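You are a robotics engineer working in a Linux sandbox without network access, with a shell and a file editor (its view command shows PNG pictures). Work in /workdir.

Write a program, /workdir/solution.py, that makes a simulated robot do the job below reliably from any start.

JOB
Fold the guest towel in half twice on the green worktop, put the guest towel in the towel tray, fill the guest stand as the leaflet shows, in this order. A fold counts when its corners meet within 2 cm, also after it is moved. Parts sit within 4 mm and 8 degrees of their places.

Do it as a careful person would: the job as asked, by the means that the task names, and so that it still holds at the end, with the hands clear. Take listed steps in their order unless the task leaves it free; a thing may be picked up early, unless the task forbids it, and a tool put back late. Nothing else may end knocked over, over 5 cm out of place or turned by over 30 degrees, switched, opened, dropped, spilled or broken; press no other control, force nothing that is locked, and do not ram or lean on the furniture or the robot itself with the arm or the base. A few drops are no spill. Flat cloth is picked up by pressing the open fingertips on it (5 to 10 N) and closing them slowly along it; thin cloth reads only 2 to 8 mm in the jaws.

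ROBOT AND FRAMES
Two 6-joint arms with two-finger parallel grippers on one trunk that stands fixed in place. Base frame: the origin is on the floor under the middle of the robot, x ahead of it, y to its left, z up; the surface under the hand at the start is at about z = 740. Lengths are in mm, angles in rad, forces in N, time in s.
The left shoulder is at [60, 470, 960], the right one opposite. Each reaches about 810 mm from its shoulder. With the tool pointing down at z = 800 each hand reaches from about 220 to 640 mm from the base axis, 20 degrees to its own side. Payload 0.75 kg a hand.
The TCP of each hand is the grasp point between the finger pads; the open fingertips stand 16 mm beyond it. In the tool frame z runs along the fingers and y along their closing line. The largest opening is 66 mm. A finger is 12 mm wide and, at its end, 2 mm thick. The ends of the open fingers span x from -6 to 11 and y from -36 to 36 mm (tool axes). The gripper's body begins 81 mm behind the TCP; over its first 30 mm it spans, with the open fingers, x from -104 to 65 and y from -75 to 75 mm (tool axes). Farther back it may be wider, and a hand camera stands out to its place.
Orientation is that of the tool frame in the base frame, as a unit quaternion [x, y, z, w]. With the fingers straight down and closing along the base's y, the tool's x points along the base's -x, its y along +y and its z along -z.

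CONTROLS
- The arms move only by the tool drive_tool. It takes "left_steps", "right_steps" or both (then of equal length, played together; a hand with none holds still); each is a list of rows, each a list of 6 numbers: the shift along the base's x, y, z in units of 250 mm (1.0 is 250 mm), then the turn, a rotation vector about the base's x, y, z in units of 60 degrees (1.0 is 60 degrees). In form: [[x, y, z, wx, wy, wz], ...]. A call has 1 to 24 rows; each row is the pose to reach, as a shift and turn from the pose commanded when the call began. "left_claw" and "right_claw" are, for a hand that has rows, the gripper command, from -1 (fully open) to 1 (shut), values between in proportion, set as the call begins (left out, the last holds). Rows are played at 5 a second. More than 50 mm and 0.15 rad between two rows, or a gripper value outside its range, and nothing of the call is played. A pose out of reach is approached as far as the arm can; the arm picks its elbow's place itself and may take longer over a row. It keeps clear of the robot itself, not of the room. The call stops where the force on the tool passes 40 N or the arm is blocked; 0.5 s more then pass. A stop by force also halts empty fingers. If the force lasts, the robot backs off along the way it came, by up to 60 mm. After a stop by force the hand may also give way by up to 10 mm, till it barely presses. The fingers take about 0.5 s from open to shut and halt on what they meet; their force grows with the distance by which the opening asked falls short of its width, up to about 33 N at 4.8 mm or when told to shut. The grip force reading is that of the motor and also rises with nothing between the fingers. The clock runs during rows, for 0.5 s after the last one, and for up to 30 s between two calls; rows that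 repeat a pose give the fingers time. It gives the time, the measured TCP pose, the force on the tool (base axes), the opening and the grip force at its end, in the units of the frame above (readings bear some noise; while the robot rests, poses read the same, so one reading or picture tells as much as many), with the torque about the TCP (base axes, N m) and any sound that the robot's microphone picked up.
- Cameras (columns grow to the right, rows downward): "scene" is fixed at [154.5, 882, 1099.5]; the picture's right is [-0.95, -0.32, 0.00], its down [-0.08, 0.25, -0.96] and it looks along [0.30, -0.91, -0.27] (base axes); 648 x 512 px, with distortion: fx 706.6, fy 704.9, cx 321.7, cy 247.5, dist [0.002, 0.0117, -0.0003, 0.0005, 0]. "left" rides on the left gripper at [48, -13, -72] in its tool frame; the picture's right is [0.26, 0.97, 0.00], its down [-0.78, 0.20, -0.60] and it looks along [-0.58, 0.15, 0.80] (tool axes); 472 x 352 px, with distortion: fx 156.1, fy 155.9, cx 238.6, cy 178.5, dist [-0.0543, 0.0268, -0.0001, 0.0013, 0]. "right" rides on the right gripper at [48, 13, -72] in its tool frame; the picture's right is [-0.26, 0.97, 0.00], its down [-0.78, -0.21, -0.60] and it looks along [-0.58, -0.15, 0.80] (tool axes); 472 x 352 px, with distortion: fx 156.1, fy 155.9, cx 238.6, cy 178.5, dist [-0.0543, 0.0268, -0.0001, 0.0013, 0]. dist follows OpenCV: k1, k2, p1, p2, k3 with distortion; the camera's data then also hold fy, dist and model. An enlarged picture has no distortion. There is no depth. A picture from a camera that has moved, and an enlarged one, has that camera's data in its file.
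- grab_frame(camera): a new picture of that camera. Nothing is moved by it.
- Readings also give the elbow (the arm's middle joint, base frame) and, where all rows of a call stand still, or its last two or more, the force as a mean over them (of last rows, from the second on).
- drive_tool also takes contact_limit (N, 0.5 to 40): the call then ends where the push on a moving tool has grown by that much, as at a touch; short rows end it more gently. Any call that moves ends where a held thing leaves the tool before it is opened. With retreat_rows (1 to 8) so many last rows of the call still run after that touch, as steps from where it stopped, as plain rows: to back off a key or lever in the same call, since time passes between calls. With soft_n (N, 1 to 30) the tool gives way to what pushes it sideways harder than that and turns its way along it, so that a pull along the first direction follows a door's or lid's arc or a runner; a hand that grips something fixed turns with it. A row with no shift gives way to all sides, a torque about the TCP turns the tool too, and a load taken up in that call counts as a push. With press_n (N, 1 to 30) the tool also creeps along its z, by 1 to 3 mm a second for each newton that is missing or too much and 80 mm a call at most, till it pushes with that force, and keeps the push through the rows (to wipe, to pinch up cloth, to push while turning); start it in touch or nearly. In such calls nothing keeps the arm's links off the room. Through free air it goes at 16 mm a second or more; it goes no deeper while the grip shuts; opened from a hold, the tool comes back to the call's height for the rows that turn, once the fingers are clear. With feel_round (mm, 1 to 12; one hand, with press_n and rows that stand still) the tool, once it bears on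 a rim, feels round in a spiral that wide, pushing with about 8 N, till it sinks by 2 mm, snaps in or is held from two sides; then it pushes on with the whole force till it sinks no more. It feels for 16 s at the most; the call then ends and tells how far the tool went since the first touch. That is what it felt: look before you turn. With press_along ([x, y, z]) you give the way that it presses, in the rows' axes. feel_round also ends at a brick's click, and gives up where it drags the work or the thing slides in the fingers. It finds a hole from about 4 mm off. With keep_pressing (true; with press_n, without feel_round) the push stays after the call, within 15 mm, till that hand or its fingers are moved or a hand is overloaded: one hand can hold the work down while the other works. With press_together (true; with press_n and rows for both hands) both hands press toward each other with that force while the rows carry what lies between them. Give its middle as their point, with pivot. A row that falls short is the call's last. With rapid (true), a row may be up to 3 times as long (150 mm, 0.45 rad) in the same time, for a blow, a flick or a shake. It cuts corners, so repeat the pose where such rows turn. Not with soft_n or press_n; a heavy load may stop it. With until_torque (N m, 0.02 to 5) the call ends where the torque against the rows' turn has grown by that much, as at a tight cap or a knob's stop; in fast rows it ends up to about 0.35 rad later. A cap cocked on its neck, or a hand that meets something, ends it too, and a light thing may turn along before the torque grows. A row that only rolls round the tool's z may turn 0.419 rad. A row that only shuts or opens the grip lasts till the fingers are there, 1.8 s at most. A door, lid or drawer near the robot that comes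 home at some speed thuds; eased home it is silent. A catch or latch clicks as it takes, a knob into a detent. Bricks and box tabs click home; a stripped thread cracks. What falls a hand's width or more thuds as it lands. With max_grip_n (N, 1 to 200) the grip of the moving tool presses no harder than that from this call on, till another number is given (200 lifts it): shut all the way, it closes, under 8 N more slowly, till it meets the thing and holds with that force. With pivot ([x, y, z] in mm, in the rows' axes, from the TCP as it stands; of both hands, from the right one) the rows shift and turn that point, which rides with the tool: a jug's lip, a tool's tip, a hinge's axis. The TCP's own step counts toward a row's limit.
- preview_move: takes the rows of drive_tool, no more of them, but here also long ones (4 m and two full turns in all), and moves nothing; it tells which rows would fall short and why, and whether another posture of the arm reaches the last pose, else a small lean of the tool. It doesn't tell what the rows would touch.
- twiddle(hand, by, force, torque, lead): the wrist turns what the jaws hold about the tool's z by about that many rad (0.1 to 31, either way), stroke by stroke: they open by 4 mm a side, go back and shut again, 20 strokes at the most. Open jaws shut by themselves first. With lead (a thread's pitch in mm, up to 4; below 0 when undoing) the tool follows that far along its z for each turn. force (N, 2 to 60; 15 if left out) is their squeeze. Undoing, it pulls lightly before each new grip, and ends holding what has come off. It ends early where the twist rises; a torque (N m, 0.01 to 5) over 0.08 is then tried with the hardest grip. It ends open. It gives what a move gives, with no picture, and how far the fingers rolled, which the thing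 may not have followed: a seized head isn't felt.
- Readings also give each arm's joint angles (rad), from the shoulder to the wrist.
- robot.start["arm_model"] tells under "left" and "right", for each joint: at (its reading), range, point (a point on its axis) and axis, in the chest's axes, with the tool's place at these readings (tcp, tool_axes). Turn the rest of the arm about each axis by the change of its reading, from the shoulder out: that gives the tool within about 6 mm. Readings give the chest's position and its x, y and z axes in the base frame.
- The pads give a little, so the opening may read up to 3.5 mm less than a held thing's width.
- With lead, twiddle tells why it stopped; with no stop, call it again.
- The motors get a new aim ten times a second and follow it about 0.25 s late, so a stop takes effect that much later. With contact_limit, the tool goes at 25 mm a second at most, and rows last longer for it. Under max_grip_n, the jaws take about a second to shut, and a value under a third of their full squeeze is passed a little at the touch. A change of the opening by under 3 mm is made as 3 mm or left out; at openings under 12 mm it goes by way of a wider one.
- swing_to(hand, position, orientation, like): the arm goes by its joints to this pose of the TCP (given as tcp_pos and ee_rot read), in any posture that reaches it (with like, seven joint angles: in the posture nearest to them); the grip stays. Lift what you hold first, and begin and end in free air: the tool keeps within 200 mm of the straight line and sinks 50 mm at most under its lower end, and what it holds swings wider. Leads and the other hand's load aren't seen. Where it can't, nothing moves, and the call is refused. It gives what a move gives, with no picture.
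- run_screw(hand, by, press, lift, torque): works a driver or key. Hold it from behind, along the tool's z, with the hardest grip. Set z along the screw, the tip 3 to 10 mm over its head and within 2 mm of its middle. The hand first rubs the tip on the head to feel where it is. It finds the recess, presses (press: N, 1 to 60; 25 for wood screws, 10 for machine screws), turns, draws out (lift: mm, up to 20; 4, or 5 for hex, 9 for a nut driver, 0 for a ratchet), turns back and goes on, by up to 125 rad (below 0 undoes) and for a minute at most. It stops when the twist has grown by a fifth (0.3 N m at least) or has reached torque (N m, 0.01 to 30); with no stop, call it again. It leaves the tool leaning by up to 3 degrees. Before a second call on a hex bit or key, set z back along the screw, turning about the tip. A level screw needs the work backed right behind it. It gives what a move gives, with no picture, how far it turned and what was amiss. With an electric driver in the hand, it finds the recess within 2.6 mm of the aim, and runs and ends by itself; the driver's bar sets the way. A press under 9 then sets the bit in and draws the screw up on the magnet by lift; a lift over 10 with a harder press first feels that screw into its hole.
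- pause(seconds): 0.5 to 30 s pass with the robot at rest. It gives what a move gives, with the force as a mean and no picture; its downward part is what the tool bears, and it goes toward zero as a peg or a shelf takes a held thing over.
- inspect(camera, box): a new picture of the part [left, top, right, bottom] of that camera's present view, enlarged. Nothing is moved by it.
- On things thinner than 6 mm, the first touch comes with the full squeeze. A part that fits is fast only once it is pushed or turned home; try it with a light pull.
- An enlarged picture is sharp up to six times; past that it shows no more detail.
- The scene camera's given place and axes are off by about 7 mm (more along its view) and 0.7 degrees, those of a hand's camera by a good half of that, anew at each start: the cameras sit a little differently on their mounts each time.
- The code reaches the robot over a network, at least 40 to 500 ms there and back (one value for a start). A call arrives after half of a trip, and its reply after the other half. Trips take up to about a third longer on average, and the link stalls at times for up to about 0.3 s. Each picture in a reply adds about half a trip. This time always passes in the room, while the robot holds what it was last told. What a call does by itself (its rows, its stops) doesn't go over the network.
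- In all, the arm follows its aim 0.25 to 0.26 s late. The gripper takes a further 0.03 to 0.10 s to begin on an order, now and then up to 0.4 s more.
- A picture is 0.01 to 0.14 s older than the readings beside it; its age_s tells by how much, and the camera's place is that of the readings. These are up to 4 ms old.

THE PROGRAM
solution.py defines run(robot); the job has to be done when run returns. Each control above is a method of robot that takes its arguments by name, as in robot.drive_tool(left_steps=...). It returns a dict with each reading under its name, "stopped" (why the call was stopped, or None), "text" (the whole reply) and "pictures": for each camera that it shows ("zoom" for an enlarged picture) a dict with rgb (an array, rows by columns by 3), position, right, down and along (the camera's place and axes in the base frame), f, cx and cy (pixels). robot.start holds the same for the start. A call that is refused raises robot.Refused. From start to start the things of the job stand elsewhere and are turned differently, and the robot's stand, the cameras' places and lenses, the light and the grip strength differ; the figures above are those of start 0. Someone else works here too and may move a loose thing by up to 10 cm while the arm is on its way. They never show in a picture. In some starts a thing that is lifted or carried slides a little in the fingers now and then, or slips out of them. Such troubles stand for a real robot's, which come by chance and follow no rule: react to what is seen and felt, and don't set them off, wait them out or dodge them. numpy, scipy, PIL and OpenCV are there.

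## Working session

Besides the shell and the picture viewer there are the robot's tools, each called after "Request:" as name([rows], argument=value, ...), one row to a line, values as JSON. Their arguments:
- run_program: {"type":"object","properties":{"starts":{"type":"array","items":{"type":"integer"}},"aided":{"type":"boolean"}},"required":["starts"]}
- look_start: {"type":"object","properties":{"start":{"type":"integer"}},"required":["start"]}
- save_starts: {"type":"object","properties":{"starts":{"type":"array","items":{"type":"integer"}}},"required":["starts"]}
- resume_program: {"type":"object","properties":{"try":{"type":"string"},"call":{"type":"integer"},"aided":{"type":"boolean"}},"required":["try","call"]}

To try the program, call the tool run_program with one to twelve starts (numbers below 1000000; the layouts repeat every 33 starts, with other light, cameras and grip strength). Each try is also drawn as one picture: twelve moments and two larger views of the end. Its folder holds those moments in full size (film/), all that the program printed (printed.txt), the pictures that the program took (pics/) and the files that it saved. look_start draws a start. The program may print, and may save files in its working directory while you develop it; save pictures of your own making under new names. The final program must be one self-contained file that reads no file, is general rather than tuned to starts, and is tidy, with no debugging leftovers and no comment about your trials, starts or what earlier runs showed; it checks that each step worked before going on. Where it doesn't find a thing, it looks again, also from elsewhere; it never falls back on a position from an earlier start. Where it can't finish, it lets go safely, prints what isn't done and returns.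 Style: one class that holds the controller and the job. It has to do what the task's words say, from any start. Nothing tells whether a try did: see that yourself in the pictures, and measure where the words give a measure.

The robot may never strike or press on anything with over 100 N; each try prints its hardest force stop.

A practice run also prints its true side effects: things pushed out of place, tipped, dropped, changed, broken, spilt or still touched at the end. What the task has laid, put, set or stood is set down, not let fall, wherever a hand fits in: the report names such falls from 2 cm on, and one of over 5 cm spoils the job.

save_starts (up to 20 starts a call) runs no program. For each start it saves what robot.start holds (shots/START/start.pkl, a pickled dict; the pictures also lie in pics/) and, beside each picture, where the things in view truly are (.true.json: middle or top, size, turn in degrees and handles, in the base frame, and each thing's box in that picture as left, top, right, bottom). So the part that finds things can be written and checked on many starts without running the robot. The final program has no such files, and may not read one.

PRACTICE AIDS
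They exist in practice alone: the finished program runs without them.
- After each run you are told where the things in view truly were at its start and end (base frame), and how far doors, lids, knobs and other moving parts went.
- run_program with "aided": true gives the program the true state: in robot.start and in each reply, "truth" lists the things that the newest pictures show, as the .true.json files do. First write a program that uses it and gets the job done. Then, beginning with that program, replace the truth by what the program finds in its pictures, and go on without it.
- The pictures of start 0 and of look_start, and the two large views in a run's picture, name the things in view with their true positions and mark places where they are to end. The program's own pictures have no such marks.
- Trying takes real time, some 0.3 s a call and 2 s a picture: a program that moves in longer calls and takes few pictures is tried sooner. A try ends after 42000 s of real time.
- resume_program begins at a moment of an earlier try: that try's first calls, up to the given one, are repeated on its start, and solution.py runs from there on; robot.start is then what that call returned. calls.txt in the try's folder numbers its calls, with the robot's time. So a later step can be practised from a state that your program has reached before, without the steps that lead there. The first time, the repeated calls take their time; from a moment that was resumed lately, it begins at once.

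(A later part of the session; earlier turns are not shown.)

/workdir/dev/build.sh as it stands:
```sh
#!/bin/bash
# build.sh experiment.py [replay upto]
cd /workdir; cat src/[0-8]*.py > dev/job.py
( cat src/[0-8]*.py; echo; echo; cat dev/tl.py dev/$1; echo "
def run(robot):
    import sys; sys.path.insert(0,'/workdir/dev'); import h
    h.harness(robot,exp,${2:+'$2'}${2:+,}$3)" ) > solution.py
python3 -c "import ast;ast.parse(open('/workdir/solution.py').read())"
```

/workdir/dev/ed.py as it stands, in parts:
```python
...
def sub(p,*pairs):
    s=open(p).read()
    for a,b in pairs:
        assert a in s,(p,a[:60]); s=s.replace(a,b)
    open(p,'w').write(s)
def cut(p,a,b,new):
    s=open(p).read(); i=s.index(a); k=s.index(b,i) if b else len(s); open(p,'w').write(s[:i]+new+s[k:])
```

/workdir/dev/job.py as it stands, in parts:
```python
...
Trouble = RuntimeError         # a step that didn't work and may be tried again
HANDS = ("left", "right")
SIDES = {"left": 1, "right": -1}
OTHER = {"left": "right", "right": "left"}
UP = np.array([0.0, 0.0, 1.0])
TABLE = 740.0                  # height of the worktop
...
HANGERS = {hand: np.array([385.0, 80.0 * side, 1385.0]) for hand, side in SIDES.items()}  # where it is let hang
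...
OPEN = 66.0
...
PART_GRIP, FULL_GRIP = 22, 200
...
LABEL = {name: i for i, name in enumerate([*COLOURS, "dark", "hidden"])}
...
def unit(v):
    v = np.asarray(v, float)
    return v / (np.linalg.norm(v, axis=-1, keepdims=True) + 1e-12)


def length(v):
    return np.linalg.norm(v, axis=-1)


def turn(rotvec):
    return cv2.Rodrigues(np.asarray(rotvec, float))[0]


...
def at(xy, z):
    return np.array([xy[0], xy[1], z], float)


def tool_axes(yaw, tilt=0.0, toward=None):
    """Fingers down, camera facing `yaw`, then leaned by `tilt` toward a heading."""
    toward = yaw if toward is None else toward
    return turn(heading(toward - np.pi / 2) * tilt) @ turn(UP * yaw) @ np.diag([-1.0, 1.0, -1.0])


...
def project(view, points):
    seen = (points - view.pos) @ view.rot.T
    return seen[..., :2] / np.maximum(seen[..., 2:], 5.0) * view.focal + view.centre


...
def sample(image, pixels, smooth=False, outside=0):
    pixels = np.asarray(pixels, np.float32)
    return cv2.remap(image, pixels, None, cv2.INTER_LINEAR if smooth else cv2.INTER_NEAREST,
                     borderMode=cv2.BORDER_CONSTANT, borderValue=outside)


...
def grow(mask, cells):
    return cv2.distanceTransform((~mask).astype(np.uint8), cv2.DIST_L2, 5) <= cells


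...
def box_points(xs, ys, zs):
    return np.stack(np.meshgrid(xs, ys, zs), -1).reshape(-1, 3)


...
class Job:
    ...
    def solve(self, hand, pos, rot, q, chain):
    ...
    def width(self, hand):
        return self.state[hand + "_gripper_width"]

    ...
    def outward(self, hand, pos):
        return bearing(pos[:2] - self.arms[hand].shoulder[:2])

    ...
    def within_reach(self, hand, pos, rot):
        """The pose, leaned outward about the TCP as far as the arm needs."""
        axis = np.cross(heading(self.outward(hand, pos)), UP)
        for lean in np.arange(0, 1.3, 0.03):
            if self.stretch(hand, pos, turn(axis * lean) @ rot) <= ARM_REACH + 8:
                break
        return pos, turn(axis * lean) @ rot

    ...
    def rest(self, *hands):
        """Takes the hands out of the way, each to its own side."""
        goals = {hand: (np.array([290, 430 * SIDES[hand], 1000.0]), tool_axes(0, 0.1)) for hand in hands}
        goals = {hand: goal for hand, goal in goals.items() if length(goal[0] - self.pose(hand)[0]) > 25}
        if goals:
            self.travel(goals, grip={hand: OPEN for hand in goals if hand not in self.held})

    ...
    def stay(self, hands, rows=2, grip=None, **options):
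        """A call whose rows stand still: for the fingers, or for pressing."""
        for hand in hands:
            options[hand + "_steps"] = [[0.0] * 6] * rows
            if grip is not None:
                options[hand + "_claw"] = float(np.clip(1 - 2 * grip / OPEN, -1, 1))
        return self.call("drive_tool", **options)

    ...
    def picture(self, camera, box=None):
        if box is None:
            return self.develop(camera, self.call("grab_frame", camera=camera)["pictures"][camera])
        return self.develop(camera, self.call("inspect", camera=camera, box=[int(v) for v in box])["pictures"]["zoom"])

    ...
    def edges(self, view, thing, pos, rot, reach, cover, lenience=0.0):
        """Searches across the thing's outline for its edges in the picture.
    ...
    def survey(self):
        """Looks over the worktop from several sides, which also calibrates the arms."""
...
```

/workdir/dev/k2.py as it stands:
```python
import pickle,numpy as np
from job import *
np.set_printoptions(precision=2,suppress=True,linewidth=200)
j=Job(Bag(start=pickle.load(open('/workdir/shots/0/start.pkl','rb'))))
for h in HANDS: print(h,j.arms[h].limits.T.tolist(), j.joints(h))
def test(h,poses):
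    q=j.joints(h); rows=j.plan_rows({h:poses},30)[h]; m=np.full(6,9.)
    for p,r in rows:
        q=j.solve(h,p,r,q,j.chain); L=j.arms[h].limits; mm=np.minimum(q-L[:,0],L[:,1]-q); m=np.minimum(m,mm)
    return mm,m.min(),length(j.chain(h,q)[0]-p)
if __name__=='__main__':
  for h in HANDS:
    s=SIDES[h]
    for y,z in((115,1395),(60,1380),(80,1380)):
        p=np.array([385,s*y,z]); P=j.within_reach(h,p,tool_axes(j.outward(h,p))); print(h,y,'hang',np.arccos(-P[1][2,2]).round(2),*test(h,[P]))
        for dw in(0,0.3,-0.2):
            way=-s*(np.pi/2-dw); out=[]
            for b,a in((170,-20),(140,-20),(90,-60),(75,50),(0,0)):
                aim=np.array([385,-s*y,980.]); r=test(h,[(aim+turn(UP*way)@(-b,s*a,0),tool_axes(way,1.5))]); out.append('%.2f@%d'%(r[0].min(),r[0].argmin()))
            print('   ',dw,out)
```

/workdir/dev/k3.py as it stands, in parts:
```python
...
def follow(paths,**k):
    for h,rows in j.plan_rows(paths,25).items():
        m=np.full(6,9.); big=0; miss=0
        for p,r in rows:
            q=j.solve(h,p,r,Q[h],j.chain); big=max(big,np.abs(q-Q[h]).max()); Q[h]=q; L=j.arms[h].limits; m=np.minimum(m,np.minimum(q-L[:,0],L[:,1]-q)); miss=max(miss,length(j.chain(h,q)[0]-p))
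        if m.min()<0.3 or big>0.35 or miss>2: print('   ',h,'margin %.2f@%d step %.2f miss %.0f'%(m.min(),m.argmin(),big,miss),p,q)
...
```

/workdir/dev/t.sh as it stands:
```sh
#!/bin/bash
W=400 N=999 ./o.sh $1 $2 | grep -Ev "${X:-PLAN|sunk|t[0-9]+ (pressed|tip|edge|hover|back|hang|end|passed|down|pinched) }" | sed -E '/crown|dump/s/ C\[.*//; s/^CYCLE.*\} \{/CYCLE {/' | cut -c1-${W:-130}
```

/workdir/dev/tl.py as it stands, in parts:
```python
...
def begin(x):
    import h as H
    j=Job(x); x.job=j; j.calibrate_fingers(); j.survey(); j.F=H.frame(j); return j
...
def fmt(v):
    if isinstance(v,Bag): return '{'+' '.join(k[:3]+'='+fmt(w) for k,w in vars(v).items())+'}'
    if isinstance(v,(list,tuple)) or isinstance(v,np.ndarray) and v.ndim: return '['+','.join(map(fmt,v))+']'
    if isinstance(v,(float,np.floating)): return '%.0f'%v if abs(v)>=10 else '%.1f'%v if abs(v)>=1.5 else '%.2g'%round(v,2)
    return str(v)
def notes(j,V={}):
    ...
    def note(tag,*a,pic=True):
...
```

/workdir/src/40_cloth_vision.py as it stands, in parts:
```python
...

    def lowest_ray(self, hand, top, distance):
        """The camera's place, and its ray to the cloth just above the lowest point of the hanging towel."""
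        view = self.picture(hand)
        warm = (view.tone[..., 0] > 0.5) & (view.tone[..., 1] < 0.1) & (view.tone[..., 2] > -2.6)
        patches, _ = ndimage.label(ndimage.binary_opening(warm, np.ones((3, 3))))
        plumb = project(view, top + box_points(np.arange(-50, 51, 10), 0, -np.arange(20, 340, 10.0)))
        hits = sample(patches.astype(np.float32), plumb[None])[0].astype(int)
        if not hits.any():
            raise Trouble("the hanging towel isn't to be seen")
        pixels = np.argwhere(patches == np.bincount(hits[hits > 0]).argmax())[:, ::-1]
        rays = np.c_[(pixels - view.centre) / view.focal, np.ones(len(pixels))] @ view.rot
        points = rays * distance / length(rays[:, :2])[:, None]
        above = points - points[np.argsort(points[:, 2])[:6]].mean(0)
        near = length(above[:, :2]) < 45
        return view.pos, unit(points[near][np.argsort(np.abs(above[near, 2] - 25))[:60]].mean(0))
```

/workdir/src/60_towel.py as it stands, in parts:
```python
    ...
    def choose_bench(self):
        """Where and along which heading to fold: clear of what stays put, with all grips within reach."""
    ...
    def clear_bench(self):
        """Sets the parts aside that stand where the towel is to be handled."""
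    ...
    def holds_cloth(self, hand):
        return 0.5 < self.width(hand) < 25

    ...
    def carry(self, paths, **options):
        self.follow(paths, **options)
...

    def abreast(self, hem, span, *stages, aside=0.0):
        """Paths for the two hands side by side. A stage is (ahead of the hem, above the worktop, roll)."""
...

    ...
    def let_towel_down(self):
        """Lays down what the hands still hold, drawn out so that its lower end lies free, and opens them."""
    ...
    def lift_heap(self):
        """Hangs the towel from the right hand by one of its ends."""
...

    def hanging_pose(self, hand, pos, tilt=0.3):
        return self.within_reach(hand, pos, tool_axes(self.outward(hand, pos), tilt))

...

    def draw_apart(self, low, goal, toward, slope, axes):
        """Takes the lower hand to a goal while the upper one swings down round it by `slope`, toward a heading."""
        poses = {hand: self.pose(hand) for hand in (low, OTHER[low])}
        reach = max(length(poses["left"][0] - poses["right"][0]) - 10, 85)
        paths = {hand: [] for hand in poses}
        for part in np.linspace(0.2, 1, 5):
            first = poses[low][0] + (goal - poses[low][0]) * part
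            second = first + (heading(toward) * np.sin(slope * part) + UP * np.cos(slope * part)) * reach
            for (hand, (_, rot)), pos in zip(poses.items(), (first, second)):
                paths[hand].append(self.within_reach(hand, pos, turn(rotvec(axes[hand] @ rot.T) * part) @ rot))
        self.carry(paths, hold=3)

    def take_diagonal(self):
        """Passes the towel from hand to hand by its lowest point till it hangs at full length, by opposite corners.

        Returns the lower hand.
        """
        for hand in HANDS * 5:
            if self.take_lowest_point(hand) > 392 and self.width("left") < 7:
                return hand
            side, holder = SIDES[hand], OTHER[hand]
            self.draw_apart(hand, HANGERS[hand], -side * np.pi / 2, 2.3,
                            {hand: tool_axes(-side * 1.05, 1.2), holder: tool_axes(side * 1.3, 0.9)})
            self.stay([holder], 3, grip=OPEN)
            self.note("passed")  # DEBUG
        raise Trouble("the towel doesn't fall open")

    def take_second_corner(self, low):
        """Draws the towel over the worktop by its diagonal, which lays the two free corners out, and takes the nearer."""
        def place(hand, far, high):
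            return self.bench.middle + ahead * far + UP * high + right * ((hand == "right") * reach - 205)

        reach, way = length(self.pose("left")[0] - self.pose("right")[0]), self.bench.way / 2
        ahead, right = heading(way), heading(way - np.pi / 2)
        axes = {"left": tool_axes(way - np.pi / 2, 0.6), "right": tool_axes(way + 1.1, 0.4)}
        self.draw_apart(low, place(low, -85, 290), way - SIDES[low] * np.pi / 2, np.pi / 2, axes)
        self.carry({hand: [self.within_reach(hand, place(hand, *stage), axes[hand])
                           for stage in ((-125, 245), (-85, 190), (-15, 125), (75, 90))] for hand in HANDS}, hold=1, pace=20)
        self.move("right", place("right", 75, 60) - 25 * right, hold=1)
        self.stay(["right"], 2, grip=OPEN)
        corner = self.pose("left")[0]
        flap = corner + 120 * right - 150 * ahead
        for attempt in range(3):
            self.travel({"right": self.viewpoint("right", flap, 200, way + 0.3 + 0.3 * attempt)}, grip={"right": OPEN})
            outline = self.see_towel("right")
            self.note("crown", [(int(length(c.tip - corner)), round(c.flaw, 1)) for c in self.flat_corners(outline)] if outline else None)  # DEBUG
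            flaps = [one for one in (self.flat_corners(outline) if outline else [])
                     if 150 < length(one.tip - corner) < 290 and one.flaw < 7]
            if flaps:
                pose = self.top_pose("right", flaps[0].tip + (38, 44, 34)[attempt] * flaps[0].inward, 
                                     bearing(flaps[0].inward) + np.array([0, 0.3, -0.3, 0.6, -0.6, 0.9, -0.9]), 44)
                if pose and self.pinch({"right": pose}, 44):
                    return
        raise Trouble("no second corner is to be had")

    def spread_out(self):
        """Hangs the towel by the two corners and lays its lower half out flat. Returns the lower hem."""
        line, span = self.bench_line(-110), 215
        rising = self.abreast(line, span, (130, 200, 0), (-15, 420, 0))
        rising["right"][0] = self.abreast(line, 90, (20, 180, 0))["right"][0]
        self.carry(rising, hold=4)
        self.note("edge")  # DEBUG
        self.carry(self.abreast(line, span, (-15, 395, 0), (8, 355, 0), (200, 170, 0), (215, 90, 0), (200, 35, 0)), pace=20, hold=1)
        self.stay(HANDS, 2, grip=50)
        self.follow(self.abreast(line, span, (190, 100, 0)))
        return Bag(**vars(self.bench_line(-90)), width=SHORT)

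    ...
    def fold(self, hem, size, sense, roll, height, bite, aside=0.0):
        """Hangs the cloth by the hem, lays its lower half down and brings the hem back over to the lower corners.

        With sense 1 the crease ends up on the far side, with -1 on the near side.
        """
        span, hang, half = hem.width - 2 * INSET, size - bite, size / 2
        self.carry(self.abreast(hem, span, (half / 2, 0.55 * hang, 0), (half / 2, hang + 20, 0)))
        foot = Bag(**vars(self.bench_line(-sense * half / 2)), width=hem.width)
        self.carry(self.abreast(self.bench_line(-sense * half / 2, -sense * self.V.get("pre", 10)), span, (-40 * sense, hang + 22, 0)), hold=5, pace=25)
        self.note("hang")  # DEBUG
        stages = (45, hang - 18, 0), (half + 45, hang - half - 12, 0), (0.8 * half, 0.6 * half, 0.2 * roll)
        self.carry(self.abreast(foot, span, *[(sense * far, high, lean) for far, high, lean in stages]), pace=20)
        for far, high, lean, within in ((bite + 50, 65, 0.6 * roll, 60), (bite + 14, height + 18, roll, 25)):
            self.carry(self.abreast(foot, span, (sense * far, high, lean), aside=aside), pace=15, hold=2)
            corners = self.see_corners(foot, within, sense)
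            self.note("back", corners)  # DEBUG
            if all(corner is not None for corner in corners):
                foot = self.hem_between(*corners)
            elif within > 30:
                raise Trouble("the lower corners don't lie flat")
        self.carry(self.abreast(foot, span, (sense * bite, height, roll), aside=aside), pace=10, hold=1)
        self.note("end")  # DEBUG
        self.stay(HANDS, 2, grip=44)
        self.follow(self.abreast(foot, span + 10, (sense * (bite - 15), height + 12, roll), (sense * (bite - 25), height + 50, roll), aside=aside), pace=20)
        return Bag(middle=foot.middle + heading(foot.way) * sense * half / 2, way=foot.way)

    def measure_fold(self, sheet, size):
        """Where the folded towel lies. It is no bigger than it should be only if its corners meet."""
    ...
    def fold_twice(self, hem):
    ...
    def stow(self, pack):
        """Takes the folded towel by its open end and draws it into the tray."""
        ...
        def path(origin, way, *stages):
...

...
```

View /workdir/start0/pics/000_scene.png

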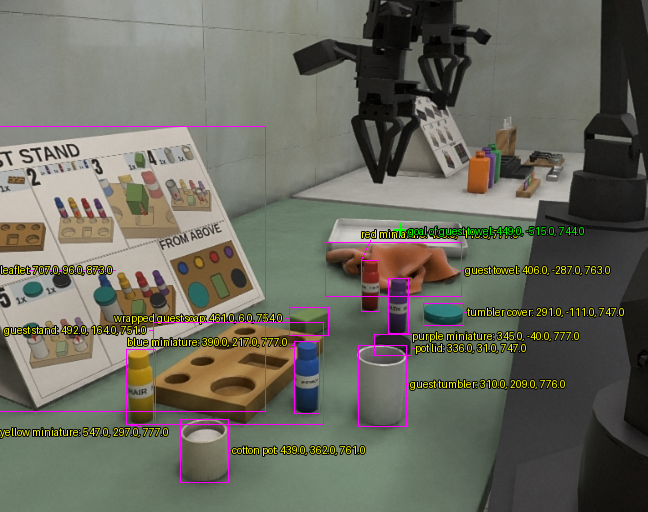

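```bash
cd /workdir/dev; cat o.sh; ls ../runs | grep -E '^03[123]'; for r in 31 32; do W=130 N=999 ./o.sh $r | grep -E ' (tip|took) ' | head -40; done
```

```text
#!/bin/bash
for f in /workdir/runs/$(printf %03d $1)_start${2:-*}/out.txt; do echo "== $f" | sed 's/.*runs.//'; sed 's/np.float64//g;s/np.int64//g;s/\.0\([],]\)/\1/g;s/, /,/g' $f | cut -c1-${W:-170} | awk '/SHORT/{n++; if(n>3) next} {print}' | tail -n ${N:-60}; done
031_start1
031_start14
031_start6
031_start9
032_start1
032_start11
032_start16
032_start20
032_start22
032_start9
033_start11
033_start16
033_start20
033_start22
033_start27
033_start9
129 t203 tip [2.6,-24,13] 421
131 t206 tip [5.6,-7.7,1.8] 433
133 t208 tip [3,-7.6,0.64] 434
138 t212 took  l0{0:[27,10,-10]} r3.3{2:[-10,-49,14]}
140 t216 tip [4.9,-7.3,-0.1] 435
125 t191 tip [3.9,26,-1.8] 436
127 t194 tip [-1.9,10,-0.16] 434
129 t197 tip [-1.7,9.5,-1.1] 435
134 t201 took  l2.3{0:[20,4,25]} r2.5{2:[21,-58,-17]}
116 t171 tip [-3.4,33,1.8] 426
118 t173 tip [-2.8,14,4] 424
120 t176 tip [-2.8,18,2.2] 424
125 t183 took  l0{0:[14,-30,51]} r3.1{2:[5,-65,30]}
127 t186 tip [2.9,-8.2,9.4] 420
129 t189 tip [10,-9.7,8.8] 421
131 t191 tip [5.2,-9.4,5.9] 422
136 t199 took  l4.1{0:[21,-2,16],1:[-32,-20,-51]} r3.1{2:[4,-63,37]}
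94 t136 tip [4.1,16,22] 389
96 t139 tip [4.3,22,15] 396
98 t141 tip [4.9,22,13] 398
103 t149 took  l3.1{0:[34,0,21]} r6.3{2:[-15,-34,37]}
130 t204 tip [-0.54,21,24] 413
132 t207 tip [0.56,24,22] 415
134 t210 tip [2.2,19,24] 413
139 t214 took  l2.4{0:[21,2,12]} r2.7{2:[-2,-49,15]}
271 t420 tip [18,-43,28] 162
305 t485 tip [5.8,-55,81] 155
140 t214 tip [-11,-50,39] 399
142 t217 tip [0.73,-23,26] 412
144 t219 tip [-4.3,-15,27] 411
149 t224 took  l2.6{0:[27,-1,-25]} r7.7{2:[-32,-3,17]}
210 t329 tip [-18,-9,34] 328
244 t394 tip [61,-23,-32] 226
129 t230 tip [-11,-3.2,25] 253
209 t394 tip [31,12,-21] 53
160 t231 tip [54,-42,90] 334
198 t298 tip [-5.1,19,43] 350
200 t300 tip [-16,-13,54] 340
235 t363 tip [27,-36,38] 324
131 t198 tip [16,3.9,24] 204
191 t304 tip [16,19,4.9] 223
227 t373 tip [-5.7,-75,62] 344
94 t138 tip [16,16,28] 374
96 t140 tip [13,2.2,34] 368
98 t143 tip [10,9.1,30] 372
103 t152 took  l4.5{0:[23,-6,17]} r6.6{2:[-7,-32,47]}
164 t252 tip [-21,-9.6,30] 338
198 t314 tip [108,-21,21] 310
```

```bash
cd /workdir/dev; cat ed.py k3.py sl.py; ./t.sh 33 27 | head -50
```

```text
import os
os.chdir('/workdir/src')
def sub(p,*pairs):
    s=open(p).read()
    for a,b in pairs:
        assert a in s,(p,a[:60]); s=s.replace(a,b)
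    open(p,'w').write(s)
def cut(p,a,b,new):
    s=open(p).read(); i=s.index(a); k=s.index(b,i) if b else len(s); open(p,'w').write(s[:i]+new+s[k:])
from k2 import *
Q={h:j.joints(h) for h in HANDS}
j.joints=lambda h:Q[h]
def follow(paths,**k):
    for h,rows in j.plan_rows(paths,25).items():
        m=np.full(6,9.); big=0; miss=0
        for p,r in rows:
            q=j.solve(h,p,r,Q[h],j.chain); big=max(big,np.abs(q-Q[h]).max()); Q[h]=q; L=j.arms[h].limits; m=np.minimum(m,np.minimum(q-L[:,0],L[:,1]-q)); miss=max(miss,length(j.chain(h,q)[0]-p))
        if m.min()<0.3 or big>0.35 or miss>2: print('   ',h,'margin %.2f@%d step %.2f miss %.0f'%(m.min(),m.argmin(),big,miss),p,q)
j.follow=j.carry=follow; j.stay=lambda *a,**k:0; j.note=lambda t,*a,**k:t=='tip' or print(t,*a); j.width=lambda h:3
D=iter([]);
def ray(h,top,d):
    p,r=j.pose(h); o=p+r@[48,-13*SIDES[h],-72]; return o,unit(top-UP*j.d-o)
j.lowest_ray=ray
tl=j.take_lowest_point
def t(h): j.d=next(D); return tl(h)
j.take_lowest_point=t
class Stop(Exception): pass
def tr(*a,**k): raise Stop
j.travel=tr
for ds in([100,160,250,420],[300,385,440]):
  for b in(Bag(middle=np.array([444,-140,740.]),way=0.7),Bag(middle=np.array([500,20,740.]),way=0.3)):
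    D=iter(ds); j.bench=b; print('==',ds,b)
    follow({'right':[j.hanging_pose('right',HANGERS['right'])],'left':[(np.array([290,430,1000.]),tool_axes(0,0.1))]})
    try: j.take_second_corner(j.take_diagonal())
    except Stop: pass
from u import *
import sys,re
for r in sys.argv[1:]:
    r,a,b=r.split(':')
    m=re.search(r'mid=\[(-?[\d.]+),(-?[\d.]+),740\] way=([\d.]+)',open(rundir(r)+'/out.txt').read()); mid=np.array([float(m[1]),float(m[2]),740]); R=Rot.from_rotvec([0,0,float(m[3])]).as_matrix()
    st,log=pickle.load(open(rundir(r)+'/log.pkl','rb')); last=None
    for i,l in enumerate(log):
        t=[t for t in l[2].get('truth') or [] if t['name']=='guest towel']
        if t and int(a)<=i+1<=int(b):
            c=((np.array(t[0]['own_corners'])-mid)@R).round().astype(int).tolist()
            if c!=last: print(r,i+1,l[0],c)
            last=c
033_start27/out.txt
CYCLE {mid=[436,-76,740] way=0.6 mer=32 roo=44}
129 t182 took 390 l0{0:[35,-41,25]} r2.8{2:[16,-51,-3]}
141 t195 took 388 l2.8{0:[43,-10,30]} r2.8{2:[16,-48,-6]}
160 t220 took 358 l2.6{0:[42,18,14]} r3.7{2:[49,-4,2]}
179 t245 took 324 l2.6{0:[38,2,21]} r3.6{2:[50,-2,-6]}
197 t268 took 383 l2.6{0:[40,4,19]} r2.6{2:[0,2,40]}
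  STOP 198 row 16 (right hand): the held thing left the tool; the commanded
TROUBLE 198 stopped in row 16 (right hand): the held thing left the tool; the commanded pose is now the measured one
CYCLE {mid=[436,-76,740] way=0.6 mer=33 roo=46}
247 t350 took 327 l2.9{2:[38,-3,1]} r9.8{0:[56,14,-17]}
263 t372 took 398 l2.6{2:[29,-1,-2]} r2.4{0:[15,-1,16],1:[-64,-28,14]}
271 t388 crown [[189,2.1],[145,3.3],[434,4.1],[94,9.6]]
292 t421 dump [[[444,-226],3.7],[[433,115],6],[[640,-171],14],[[439,-225],2.1],[[272,-2],3.1],[[639,-71],5.8],[[432,155],12]]
328 t460 sheet {mid=[442,-72,740] way=0.64 siz=[200,311] fil=0.9} C[[-76,-140,13],[-96,131,9],[-97,148,3],[-85,-130,3]]
364 t501 sheet {mid=[460,-52,740] way=0.69 siz=[150,200] fil=0.97} C[[114,-82,7],[103,-85,17],[98,-89,28],[104,-87,3]]
CYCLE {mid=[436,-76,740] way=0.6 mer=33 roo=46}
409 t571 took 187 l7.4{} r11{0:[-23,-17,21],1:[-22,-11,12],2:[-16,-14,12]}
430 t599 took 264 l3.8{} r2.2{1:[21,-3,39],2:[8,-29,13]}
445 t620 took 432 l2.6{3:[34,-0,-4]} r2.2{1:[5,-28,21]}
453 t636 crown [[224,1.6],[143,2.9],[318,3.2]]
473 t672 dump [[[403,-205],3],[[492,150],5.6],[[403,-207],2.6],[[283,37],4.1],[[580,-138],12],[[632,-83],13]]
509 t712 sheet {mid=[423,-88,740] way=0.52 siz=[196,319] fil=0.85} C[[-97,139,22],[-96,-130,14],[-110,-126,3],[-71,145,3]]
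TROUBLE 509 the towel's corners don't meet
[512 t720 r2290] end
```

```bash
cd /workdir/dev; cat > /tmp/e.py <<'EOF'
import sys; sys.path.insert(0,'/workdir/dev')
from ed import *
cut('40_cloth_vision.py','    def lowest_ray',None,'''    def lowest_ray(self, hand, top, distance):
        """The camera's place, and its ray to the lowest point of the towel that hangs from `top`."""
        view = self.picture(hand)
        warm = (view.tone[..., 0] > 0.5) & (view.tone[..., 1] < 0.1) & (view.tone[..., 2] > -2.6)
        warm = ndimage.binary_opening(warm, np.ones((3, 3)))
        patches = ndimage.label(warm | grow(view.labels == LABEL["hidden"], 2))[0] * warm
        plumb = project(view, top + box_points(np.arange(-50, 51, 10), 0, -np.arange(20, 400, 10.0)))
        hits = sample(patches.astype(np.float32), plumb[None])[0].astype(int)
        pixels = np.argwhere(patches == np.bincount(hits[hits > 0], minlength=1).argmax())[:, ::-1]
        rays = np.c_[(pixels - view.centre) / view.focal, np.ones(len(pixels))] @ view.rot
        points = rays * distance / length(rays[:, :2])[:, None]
        points = points[length((view.pos + points - top)[:, :2]) < 170]
        if not hits.any() or len(points) < 50:
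            raise Trouble("the hanging towel isn't to be seen")
        return view.pos, unit(points[np.argsort(points[:, 2])[:12]].mean(0))
''')
cut('60_towel.py','    def hanging_pose','    def draw_apart','''    def hanging_pose(self, hand, pos, tilt=0.3, twist=0.0):
        return self.within_reach(hand, pos, tool_axes(self.outward(hand, pos) + twist, tilt))

    def take_lowest_point(self, hand):
        """Takes the lowest point of the hanging towel, from the side and from below. Returns how far down it was.

        After a miss the towel is turned, so that the fingers meet the faces of the corner and not its edges.
        """
        def pose(back, aside, up, tilt=1.5):
            return tip + turn(UP * way) @ (-back, aside * SIDES[hand], up), tool_axes(way, tilt)

        def sight(back, aside, up):
            self.follow({hand: [pose(back, aside, up)]}, hold=4, grip={hand: OPEN}, max_grip_n=FULL_GRIP)
            return self.lowest_ray(hand, self.pose(holder)[0], np.hypot(back + 72, aside))

        holder, way = OTHER[hand], -SIDES[hand] * np.pi / 2
        for attempt, twist in enumerate((0, 0.75, -0.75, 0.3, -0.3)):
            tip = at(HANGERS[holder], TABLE + 230)
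            self.follow({hand: [pose(210, 30, 30, 1.5 if attempt else 0.8)]}, grip={hand: OPEN}, pace=40)
            if attempt:
                self.carry({holder: [self.hanging_pose(holder, self.pose(holder)[0], 1.5, twist)]}, hold=4)
            for _ in range(5):
                origin, ray = sight(170, -15, 15)
                point = origin + ray * 242 / length(ray[:2])
                if point[2] < tip[2] + 55:
                    break
                lower = self.pose(holder)[0] - UP * min(point[2] - tip[2], 110)
                self.carry({holder: [self.hanging_pose(holder, lower, 1.5 if attempt else 0.8, twist)]})
            tip, information = point, 0.15 * np.eye(3) - 0.145 * np.outer(ray, ray)
            pull = information @ tip
            for station in ((105, -60, 32), (85, 55, 32), (55, 0, 12)):
                if abs(tip[2] - TABLE - 250) > 100 or length((tip - HANGERS[holder])[:2]) > 150:
                    raise Trouble("the towel's lowest point isn't to be made out")
                origin, ray = sight(*station)
                across = np.eye(3) - np.outer(ray, ray)
                information, pull = information + across, pull + across @ origin
                tip += np.clip(np.linalg.solve(information, pull) - tip, -70, 70)
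                self.note("tip", tip, pic=None)  # DEBUG
            self.follow({hand: [pose(45, 0, -16), pose(0, 0, -16), pose(-2 * attempt, 0, 12 + 2 * attempt)]}, pace=15, hold=1)
            self.stay([hand], 3, grip=0)
            self.note("took", length(self.pose(holder)[0] - self.pose(hand)[0]))  # DEBUG
            if not self.holds_cloth(holder):
                raise Trouble("the towel slipped out")
            if self.holds_cloth(hand):
                return length(self.pose(holder)[0] - self.pose(hand)[0])
        raise Trouble("the fingers miss the hanging towel")

''')
sub('60_towel.py',
 ('self.take_lowest_point(hand) > 392 and self.width("left") < 7','self.take_lowest_point(hand) > 400 and max(map(self.width, HANDS)) < 5'),
 ('place(low, -85, 290)','place(low, -125, 320)'),
 ('((-125, 245), (-85, 190), (-15, 125), (75, 90))','((-115, 260), (-70, 190), (-10, 130), (75, 90))'),
 ('rising = self.abreast(line, span, (130, 200, 0), (-15, 420, 0))','rising = self.abreast(line, span, (130, 200, 0), (-70, 420, 0))'),
 ('(-15, 395, 0), (8, 355, 0), (200, 170, 0), (215, 90, 0), (200, 35, 0))','(-70, 400, 0), (25, 362, 0), (110, 315, 0), (215, 170, 0), (225, 90, 0), (210, 35, 0))'),
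 ('(-40 * sense, hang + 22, 0))','(-70 * sense, hang + 20, 0))'),
 ('stages = (45, hang - 18, 0), (half + 45, hang - half - 12, 0),','stages = (30, hang - 14, 0), (0.6 * half, hang - 0.28 * half, 0), (half + 45, hang - half - 12, 0),'),
 )
EOF
python3 /tmp/e.py; cat > w2.py <<'EOF'
def exp(x):
    j=begin(x); vs=[dict(sense=-1,roll=-0.2,bite=38,aside=-6)]*3
    for k,V in enumerate(vs):
        try:
            notes(j,V)
            if k: j.survey()
            j.bench=j.choose_bench(); print('CYCLE',V,fmt(j.bench))
            j.clear_bench()
            j.lift_heap(); j.take_second_corner(j.take_diagonal())
            p=j.fold_twice(j.spread_out())
            if k==len(vs)-1: j.stow(p)
            else: j.measure_fold(p,(140,200))
        except Trouble as t:
            print('TROUBLE',len(x.log),t); j.let_towel_down(); j.note('down')
    j.rest(*HANDS)
EOF
./build.sh w2.py; python3 k3.py 2>&1 | tail -40
```

```text
left [[-3.05433, -1.81514, 0.03491, -3.05433, -1.8326, -3.05433], [3.05433, 1.22173, 3.10669, 3.05433, 2.19911, 3.05433]] [ 0.93  0.42  1.21 -0.    1.53  0.93]
right [[-3.05433, -1.81514, 0.03491, -3.05433, -1.8326, -3.05433], [3.05433, 1.22173, 3.10669, 3.05433, 2.19911, 3.05433]] [0.88 0.15 1.39 0.   1.62 0.88]
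== [100, 160, 250, 420] namespace(middle=array([ 444., -140.,  740.]), way=0.7)
took 88.01414536605954
passed
took 148.01604366219445
passed
took 238.01706106690412
passed
took 408.0135883023296
== [100, 160, 250, 420] namespace(middle=array([500.,  20., 740.]), way=0.3)
took 88.01413380553852
passed
took 148.0160436621979
passed
took 238.0170610669039
passed
took 408.01358830232937
    right margin 0.29@1 step 0.17 miss 0 [ 604.5  -169.53  830.  ] [ 0.41  0.94  0.89  0.34  1.06 -0.97]
    right margin 0.21@1 step 0.04 miss 0 [ 600.76 -144.81  800.  ] [ 0.45  1.01  0.84  0.33  1.02 -0.93]
== [300, 385, 440] namespace(middle=array([ 444., -140.,  740.]), way=0.7)
    right margin 0.30@1 step 0.12 miss 0 [ 385.  -80. 1385.] [ 0.88  0.13  0.7   0.    1.08 -0.  ]
took 288.01424575053113
passed
took 373.0157332429309
passed
took 428.01222655702503
== [300, 385, 440] namespace(middle=array([500.,  20., 740.]), way=0.3)
took 288.014245883156
passed
took 373.0157332429309
passed
took 428.0122265570248
    right margin 0.24@1 step 0.04 miss 0 [ 603.75 -164.58  800.  ] [ 0.42  0.98  0.9   0.35  1.01 -0.98]
```

Request:
run_program(starts=[9,11,16,20,22,27], aided=true)

```text
start 9: the program ran to its end; ended at 407 s after 272 calls; force stops 0; side effects: none; picture: runs/034_start9/film.png
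truly, at the start (base frame, mm): guest towel middle [425.0, -11.0, 763.0], its own corners [[348.0, -53.0, 743.0], [455.0, -65.0, 743.0], [570.0, 9.0, 743.0], [355.0, -37.0, 795.0]], 23% lying open; green worktop top [599.0, 62.0, 740.0], turned -85.0 degrees; cotton pot middle [483.0, 235.0, 761.0], turned -11.0 degrees; guest tumbler middle [287.0, 378.0, 776.0], turned 170.0 degrees; wrapped guest soap middle [588.0, 115.0, 754.0], turned -43.0 degrees; blue miniature middle [361.0, 644.0, 777.0], turned -116.0 degrees; yellow miniature middle [417.0, 362.0, 777.0], turned 41.0 degrees; red miniature middle [298.0, 447.0, 777.0], turned -108.0 degrees; purple miniature middle [384.0, 115.0, 777.0], turned 126.0 degrees; pot lid middle [387.0, 234.0, 747.0], turned 164.0 degrees; tumbler cover middle [290.0, 261.0, 747.0], turned -11.0 degrees; guest stand middle [510.0, 401.0, 751.0], turned -85.0 degrees; leaflet middle [727.0, 257.0, 873.0], turned -84.0 degrees; towel tray middle [599.0, -330.0, 752.0], turned -94.0 degrees
truly, at the end (base frame, mm): guest towel middle [490.0, -25.0, 755.0], its own corners [[370.0, -120.0, 743.0], [395.0, 24.0, 753.0], [512.0, 76.0, 778.0], [437.0, 71.0, 743.0]], 37% lying open; green worktop top [599.0, 62.0, 740.0], turned -85.0 degrees; towel tray top [599.0, -330.0, 744.0], turned -94.0 degrees; cotton pot middle [363.0, 489.0, 761.0], turned -35.0 degrees; guest tumbler middle [287.0, 378.0, 776.0], turned 170.0 degrees; wrapped guest soap middle [620.0, 551.0, 754.0], turned -85.0 degrees; blue miniature middle [361.0, 644.0, 777.0], turned -116.0 degrees; yellow miniature middle [417.0, 362.0, 777.0], turned 41.0 degrees; red miniature middle [298.0, 447.0, 777.0], turned -108.0 degrees; purple miniature middle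 [362.0, 410.0, 777.0], turned 173.0 degrees; pot lid middle [387.0, 234.0, 747.0], turned 164.0 degrees; tumbler cover middle [290.0, 261.0, 747.0], turned -11.0 degrees; guest stand middle [510.0, 401.0, 751.0], turned -85.0 degrees; towel tray middle [599.0, -330.0, 752.0], turned -94.0 degrees

start 11: the program ran to its end; ended at 658 s after 431 calls; force stops 0; side effects: none; picture: runs/034_start11/film.png
truly, at the start (base frame, mm): guest towel middle [455.0, -232.0, 763.0], its own corners [[379.0, -270.0, 743.0], [483.0, -289.0, 743.0], [603.0, -215.0, 743.0], [380.0, -254.0, 790.0]], 23% lying open; green worktop top [581.0, -127.0, 740.0], turned -86.0 degrees; towel tray top [491.0, -546.0, 744.0], turned -70.0 degrees; cotton pot middle [451.0, 58.0, 761.0], turned -103.0 degrees; guest tumbler middle [285.0, 246.0, 776.0], turned -112.0 degrees; wrapped guest soap middle [535.0, -4.0, 754.0], turned -176.0 degrees; blue miniature middle [374.0, 165.0, 777.0], turned 96.0 degrees; yellow miniature middle [301.0, 129.0, 777.0], turned 121.0 degrees; red miniature middle [329.0, 373.0, 777.0], turned 120.0 degrees; purple miniature middle [585.0, 258.0, 777.0], turned -4.0 degrees; pot lid middle [312.0, -13.0, 747.0], turned 48.0 degrees; tumbler cover middle [436.0, -48.0, 747.0], turned -152.0 degrees; guest stand middle [496.0, 212.0, 751.0], turned -86.0 degrees; towel tray middle [491.0, -546.0, 752.0], turned -70.0 degrees
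truly, at the end (base frame, mm): guest towel middle [508.0, -94.0, 757.0], its own corners [[445.0, -36.0, 748.0], [562.0, -190.0, 757.0], [448.0, -274.0, 751.0], [408.0, -12.0, 743.0]], 39% lying open; towel tray top [491.0, -546.0, 744.0], turned -70.0 degrees; cotton pot middle [247.0, 98.0, 761.0], turned -62.0 degrees; guest tumbler middle [285.0, 246.0, 776.0], turned -112.0 degrees; wrapped guest soap middle [246.0, 332.0, 754.0], turned -86.0 degrees; blue miniature middle [374.0, 253.0, 777.0], turned 71.0 degrees; yellow miniature middle [247.0, 176.0, 777.0], turned 149.0 degrees; red miniature middle [329.0, 373.0, 777.0], turned 120.0 degrees; purple miniature middle [585.0, 258.0, 777.0], turned -4.0 degrees; pot lid middle [487.0, 382.0, 747.0], turned 98.0 degrees; tumbler cover middle [616.0, 349.0, 747.0], turned -111.0 degrees; towel tray middle [491.0, -546.0, 752.0], turned -70.0 degrees; guest stand middle [496.0, 212.0, 751.0], turned -86.0 degrees

start 16: the program ran to its end; ended at 497 s after 273 calls; force stops 0; side effects: none; picture: runs/034_start16/film.png
truly, at the start (base frame, mm): guest towel middle [438.0, -134.0, 763.0], its own corners [[367.0, -145.0, 743.0], [453.0, -197.0, 743.0], [588.0, -155.0, 743.0], [362.0, -130.0, 798.0]], 24% lying open; green worktop top [596.0, -40.0, 740.0], turned -85.0 degrees; towel tray top [528.0, -316.0, 744.0], turned -61.0 degrees; cotton pot middle [272.0, 243.0, 761.0], turned 170.0 degrees; guest tumbler middle [397.0, 102.0, 776.0], turned -1.0 degrees; wrapped guest soap middle [470.0, 88.0, 754.0], turned 9.0 degrees; blue miniature middle [424.0, 459.0, 777.0], turned -171.0 degrees; yellow miniature middle [419.0, 510.0, 777.0], turned -125.0 degrees; red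 miniature middle [356.0, 329.0, 777.0], turned 113.0 degrees; purple miniature middle [587.0, 69.0, 777.0], turned -65.0 degrees; pot lid middle [381.0, 173.0, 747.0], turned 91.0 degrees; tumbler cover middle [326.0, -32.0, 747.0], turned 53.0 degrees; guest stand middle [506.0, 299.0, 751.0], turned -85.0 degrees
truly, at the end (base frame, mm): guest towel middle [422.0, -55.0, 756.0], its own corners [[331.0, -126.0, 743.0], [277.0, -23.0, 743.0], [575.0, 58.0, 754.0], [450.0, -24.0, 743.0]], 39% lying open; green worktop top [596.0, -40.0, 740.0], turned -85.0 degrees; towel tray top [528.0, -316.0, 744.0], turned -61.0 degrees; cotton pot middle [272.0, 243.0, 761.0], turned 170.0 degrees; guest tumbler middle [263.0, 332.0, 776.0], turned 12.0 degrees; wrapped guest soap middle [313.0, 411.0, 754.0], turned 95.0 degrees; blue miniature middle [424.0, 459.0, 777.0], turned -171.0 degrees; yellow miniature middle [419.0, 510.0, 777.0], turned -125.0 degrees; red miniature middle [356.0, 329.0, 777.0], turned 113.0 degrees; pot lid middle [282.0, 491.0, 747.0], turned -9.0 degrees; guest stand middle [506.0, 299.0, 751.0], turned -85.0 degrees; towel tray middle [528.0, -316.0, 752.0], turned -61.0 degrees

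start 20: the program ran to its end; ended at 585 s after 402 calls; force stops 0; side effects: none; picture: runs/034_start20/film.png
truly, at the start (base frame, mm): guest towel middle [469.0, -204.0, 764.0], its own corners [[388.0, -224.0, 743.0], [489.0, -262.0, 743.0], [616.0, -225.0, 743.0], [389.0, -213.0, 785.0]], 24% lying open; green worktop top [620.0, -96.0, 740.0], turned -88.0 degrees; towel tray top [458.0, -529.0, 744.0], turned -60.0 degrees; cotton pot middle [438.0, 123.0, 761.0], turned 90.0 degrees; guest tumbler middle [415.0, 489.0, 776.0], turned 128.0 degrees; wrapped guest soap middle [497.0, -18.0, 754.0], turned 111.0 degrees; blue miniature middle [581.0, 95.0, 777.0], turned 58.0 degrees; yellow miniature middle [301.0, 198.0, 777.0], turned 155.0 degrees; red miniature middle [587.0, -28.0, 777.0], turned 24.0 degrees; purple miniature middle [507.0, 394.0, 777.0], turned -176.0 degrees; pot lid middle [313.0, -21.0, 747.0], turned -16.0 degrees; tumbler cover middle [395.0, 7.0, 747.0], turned -88.0 degrees; guest stand middle [546.0, 247.0, 751.0], turned -88.0 degrees
truly, at the end (base frame, mm): guest towel middle [511.0, -129.0, 755.0], its own corners [[418.0, -176.0, 743.0], [430.0, -90.0, 743.0], [526.0, -30.0, 775.0], [585.0, 12.0, 743.0]], 34% lying open; towel tray top [458.0, -529.0, 744.0], turned -60.0 degrees; cotton pot middle [376.0, 220.0, 761.0], turned 37.0 degrees; guest tumbler middle [415.0, 489.0, 776.0], turned 128.0 degrees; wrapped guest soap middle [522.0, 473.0, 754.0], turned 92.0 degrees; blue miniature middle [424.0, 331.0, 777.0], turned 107.0 degrees; red miniature middle [599.0, -389.0, 777.0], turned 26.0 degrees; purple miniature middle [507.0, 394.0, 777.0], turned -176.0 degrees; pot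 lid middle [361.0, 379.0, 747.0], turned 30.0 degrees; tumbler cover middle [311.0, 283.0, 747.0], turned -104.0 degrees; towel tray middle [458.0, -529.0, 752.0], turned -60.0 degrees; guest stand middle [546.0, 247.0, 751.0], turned -88.0 degrees

start 22: the program ran to its end; ended at 505 s after 337 calls; force stops 0; side effects: none; picture: runs/034_start22/film.png
truly, at the start (base frame, mm): guest towel middle [554.0, -132.0, 763.0], its own corners [[465.0, -115.0, 743.0], [542.0, -193.0, 743.0], [678.0, -213.0, 743.0], [486.0, -97.0, 793.0]], 23% lying open; green worktop top [624.0, -76.0, 740.0], turned -92.0 degrees; towel tray top [551.0, -359.0, 744.0], turned -106.0 degrees; cotton pot middle [370.0, 375.0, 761.0], turned -173.0 degrees; guest tumbler middle [583.0, 463.0, 776.0], turned -114.0 degrees; wrapped guest soap middle [379.0, -13.0, 754.0], turned 127.0 degrees; blue miniature middle [562.0, 58.0, 777.0], turned 40.0 degrees; yellow miniature middle [436.0, 280.0, 777.0], turned -137.0 degrees; red miniature middle [442.0, 355.0, 777.0], turned 14.0 degrees; purple miniature middle [303.0, 103.0, 777.0], turned 53.0 degrees; pot lid middle [411.0, 156.0, 747.0], turned 170.0 degrees; tumbler cover middle [312.0, 211.0, 747.0], turned -9.0 degrees; guest stand middle [574.0, 271.0, 751.0], turned -92.0 degrees; towel tray middle [551.0, -359.0, 752.0], turned -106.0 degrees
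truly, at the end (base frame, mm): guest towel middle [556.0, -29.0, 766.0], its own corners [[547.0, -139.0, 743.0], [499.0, 19.0, 743.0], [525.0, -50.0, 743.0], [535.0, -66.0, 743.0]], 19% lying open; green worktop top [624.0, -76.0, 740.0], turned -92.0 degrees; towel tray top [551.0, -359.0, 744.0], turned -106.0 degrees; cotton pot middle [370.0, 375.0, 761.0], turned -173.0 degrees; guest tumbler middle [583.0, 463.0, 776.0], turned -114.0 degrees; wrapped guest soap middle [316.0, 447.0, 754.0], turned 88.0 degrees; blue miniature middle [510.0, 432.0, 777.0], turned 63.0 degrees; yellow miniature middle [436.0, 280.0, 777.0], turned -137.0 degrees; red miniature middle [442.0, 355.0, 777.0], turned 14.0 degrees; purple miniature middle [317.0, 321.0, 777.0], turned 113.0 degrees; pot lid middle [414.0, 207.0, 747.0], turned -139.0 degrees; tumbler cover middle [312.0, 211.0, 747.0], turned -9.0 degrees; towel tray middle [551.0, -359.0, 752.0], turned -106.0 degrees; guest stand middle [574.0, 271.0, 751.0], turned -92.0 degrees

start 27: the program ran to its end; ended at 408 s after 262 calls; force stops 0; side effects: none; picture: runs/034_start27/film.png
truly, at the start (base frame, mm): guest towel middle [418.0, -149.0, 764.0], its own corners [[341.0, -111.0, 743.0], [392.0, -206.0, 743.0], [522.0, -256.0, 743.0], [354.0, -103.0, 791.0]], 23% lying open; green worktop top [578.0, -87.0, 740.0], turned -96.0 degrees; towel tray top [472.0, -442.0, 744.0], turned -108.0 degrees; cotton pot middle [620.0, 466.0, 761.0], turned -72.0 degrees; guest tumbler middle [345.0, 269.0, 776.0], turned -156.0 degrees; wrapped guest soap middle [559.0, 4.0, 754.0], turned -57.0 degrees; blue miniature middle [352.0, 169.0, 777.0], turned -125.0 degrees; yellow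 miniature middle [459.0, 312.0, 777.0], turned 4.0 degrees; red miniature middle [436.0, 197.0, 777.0], turned -157.0 degrees; purple miniature middle [382.0, 356.0, 777.0], turned -27.0 degrees; pot lid middle [518.0, 115.0, 747.0], turned 161.0 degrees; tumbler cover middle [619.0, 89.0, 747.0], turned 135.0 degrees; guest stand middle [553.0, 262.0, 751.0], turned -96.0 degrees
truly, at the end (base frame, mm): guest towel middle [467.0, -111.0, 753.0], its own corners [[480.0, -14.0, 757.0], [508.0, -34.0, 742.0], [383.0, -188.0, 743.0], [312.0, -88.0, 743.0]], 44% lying open; green worktop top [578.0, -87.0, 740.0], turned -96.0 degrees; towel tray top [472.0, -442.0, 744.0], turned -108.0 degrees; cotton pot middle [620.0, 466.0, 761.0], turned -72.0 degrees; guest tumbler middle [345.0, 269.0, 776.0], turned -156.0 degrees; wrapped guest soap middle [444.0, 414.0, 754.0], turned -95.0 degrees; blue miniature middle [298.0, 204.0, 777.0], turned -151.0 degrees; yellow miniature middle [459.0, 312.0, 777.0], turned 4.0 degrees; red miniature middle [428.0, 252.0, 777.0], turned -141.0 degrees; purple miniature middle [382.0, 356.0, 777.0], turned -27.0 degrees; pot lid middle [284.0, 125.0, 747.0], turned -80.0 degrees; tumbler cover middle [619.0, 89.0, 747.0], turned 135.0 degrees; towel tray middle [472.0, -442.0, 752.0], turned -108.0 degrees; guest stand middle [553.0, 262.0, 751.0], turned -96.0 degrees
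```

```bash
cd /workdir/dev; ./t.sh 34 | grep -v CYCLE | cut -c1-120 | head -150
```

```text
034_start11/out.txt
185 t269 took 381 l1.9{0:[12,-1,0]} r7.4{2:[-20,-18,36]}
203 t293 took 455 l2.2{0:[10,-0,-2]} r0{2:[-18,-1,8]}
218 t312 took 441 l2.2{0:[9,-1,-5]} r0{2:[-3,-25,70]}
233 t331 took 450 l1.9{0:[9,0,-7]} r0{2:[-9,-15,32]}
248 t350 took 443 l1.9{0:[7,-1,-8]} r0{2:[-1,-24,40]}
263 t368 took 450 l1.9{0:[7,-0,-8]} r0{2:[-9,-10,25]}
TROUBLE 263 the fingers miss the hanging towel
  SHORT 295 ['r(row 18: the arm is stretched; short by 5.0 mm and 0.0 rad)']
310 t451 took 427 l4.5{2:[8,0,14]} r7.4{0:[-48,-1,29]}
328 t477 took 500 l3.5{2:[-1,0,2]} r0{}
343 t495 took 481 l2.9{2:[-2,-1,0]} r0{0:[-8,-4,39]}
TROUBLE 349 the towel's lowest point isn't to be made out
399 t594 took 448 l2.2{0:[3,-1,14]} r3.8{2:[-39,-1,0]}
407 t611 crown [[223,1.9],[364,3.4],[484,10],[129,11]]
428 t649 dump [[[453,-280],5],[[589,18],5.3],[[410,-13],6],[[453,-276],4.8],[[627,-165],13],[[412,-22],13]]
TROUBLE 428 the towel's hem doesn't lie flat
[431 t657 r1628] end
034_start16/out.txt
148 t256 took 416 l2.2{0:[12,1,-3]} r7.0{2:[-3,-49,19]}
TROUBLE 159 the towel's lowest point isn't to be made out
TROUBLE 203 the fingers don't get hold of the towel
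244 t435 took 363 l2.4{2:[7,3,1]} r7.6{}
262 t466 took 478 l2.4{2:[7,-1,3]} r0{}
TROUBLE 266 the towel's lowest point isn't to be made out
[273 t496 r1176] end
034_start20/out.txt
160 t229 took 378 l3.4{0:[11,-3,19]} r7.4{2:[-7,-45,30]}
178 t253 took 502 l3.4{0:[8,-2,20]} r0{}
TROUBLE 182 the towel's lowest point isn't to be made out
230 t337 took 432 l0{} r7.7{0:[50,-27,-22]}
245 t354 took 435 l0{} r7.2{0:[46,-24,-25]}
260 t374 took 376 l0.5{2:[21,-0,-16]} r6.8{0:[44,-17,-34]}
275 t393 took 429 l0{} r6.8{0:[46,-17,-34]}
290 t411 took 391 l0{} r6.8{0:[45,-11,-39]}
TROUBLE 290 the fingers miss the hanging towel
339 t488 took 364 l0{} r16{1:[44,9,58]}
354 t506 took 343 l0{2:[0,6,70],3:[-62,28,9]} r15{}
369 t526 took 333 l1.4{2:[12,0,-3]} r14{}
387 t550 took 516 l1.4{2:[10,-1,-5]} r0{}
TROUBLE 395 the towel's lowest point isn't to be made out
[402 t585 r1719] end
034_start22/out.txt
137 t199 took 405 l2.5{0:[11,-3,18],1:[-39,-62,7]} r4.4{}
144 t216 crown [[216,2.1],[373,4.1],[147,4.2],[92,8.6]]
165 t255 dump [[[405,-200],3.5],[[562,146],8.2],[[596,-157],10],[[405,-202],2.2],[[299,55],3.1],[[629,-103],5.5]]
201 t298 sheet {mid=[439,-38,740] way=0.39 siz=[202,298] fil=0.94} C[[-94,149,3],[-96,-131,3],[-90,-137,13],[-94,137,9]]
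240 t345 sheet {mid=[444,-41,740] way=0.38 siz=[146,201] fil=0.98} C[[63,-98,28],[71,-101,3],[72,-103,10],[76,-97,15]]
286 t417 took 173 l8.2{} r16{0:[-10,-10,21],1:[-10,-7,43],2:[-12,-10,30],3:[-19,-10,21]}
TROUBLE 292 the towel's lowest point isn't to be made out
TROUBLE 335 the fingers don't get hold of the towel
[337 t504 r1343] end
034_start27/out.txt
123 t173 took 416 l2.4{0:[19,1,4]} r2.6{2:[-25,2,54]}
131 t190 crown [[147,2.2],[204,2.6],[345,5],[445,5.2],[89,9.8]]
  STOP 141 row 8 (right hand): the held thing left the tool; the commanded 
TROUBLE 141 stopped in row 8 (right hand): the held thing left the tool; the commanded pose is now the measured one
186 t280 took 384 l2.8{2:[18,2,11]} r12{0:[13,10,20]}
TROUBLE 197 the towel's lowest point isn't to be made out
244 t371 took 367 l2.3{0:[11,1,9]} r8.6{2:[14,33,56]}
TROUBLE 255 the towel's lowest point isn't to be made out
[262 t408 r1167] end
034_start9/out.txt
104 t145 took 398 l2.4{0:[19,-2,24]} r6.6{2:[-1,-44,38]}
122 t168 took 489 l2.4{0:[16,-1,22]} r0{}
TROUBLE 128 the towel's lowest point isn't to be made out
178 t256 took 367 l2.4{0:[15,-3,-9]} r7.0{2:[50,-1,7]}
TROUBLE 189 the towel's lowest point isn't to be made out
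239 t351 took 345 l2.4{2:[23,-2,15]} r7.7{0:[43,7,2]}
257 t374 took 478 l2.4{2:[20,-1,10]} r0{}
TROUBLE 265 the towel's lowest point isn't to be made out
[272 t406 r1160] end
```

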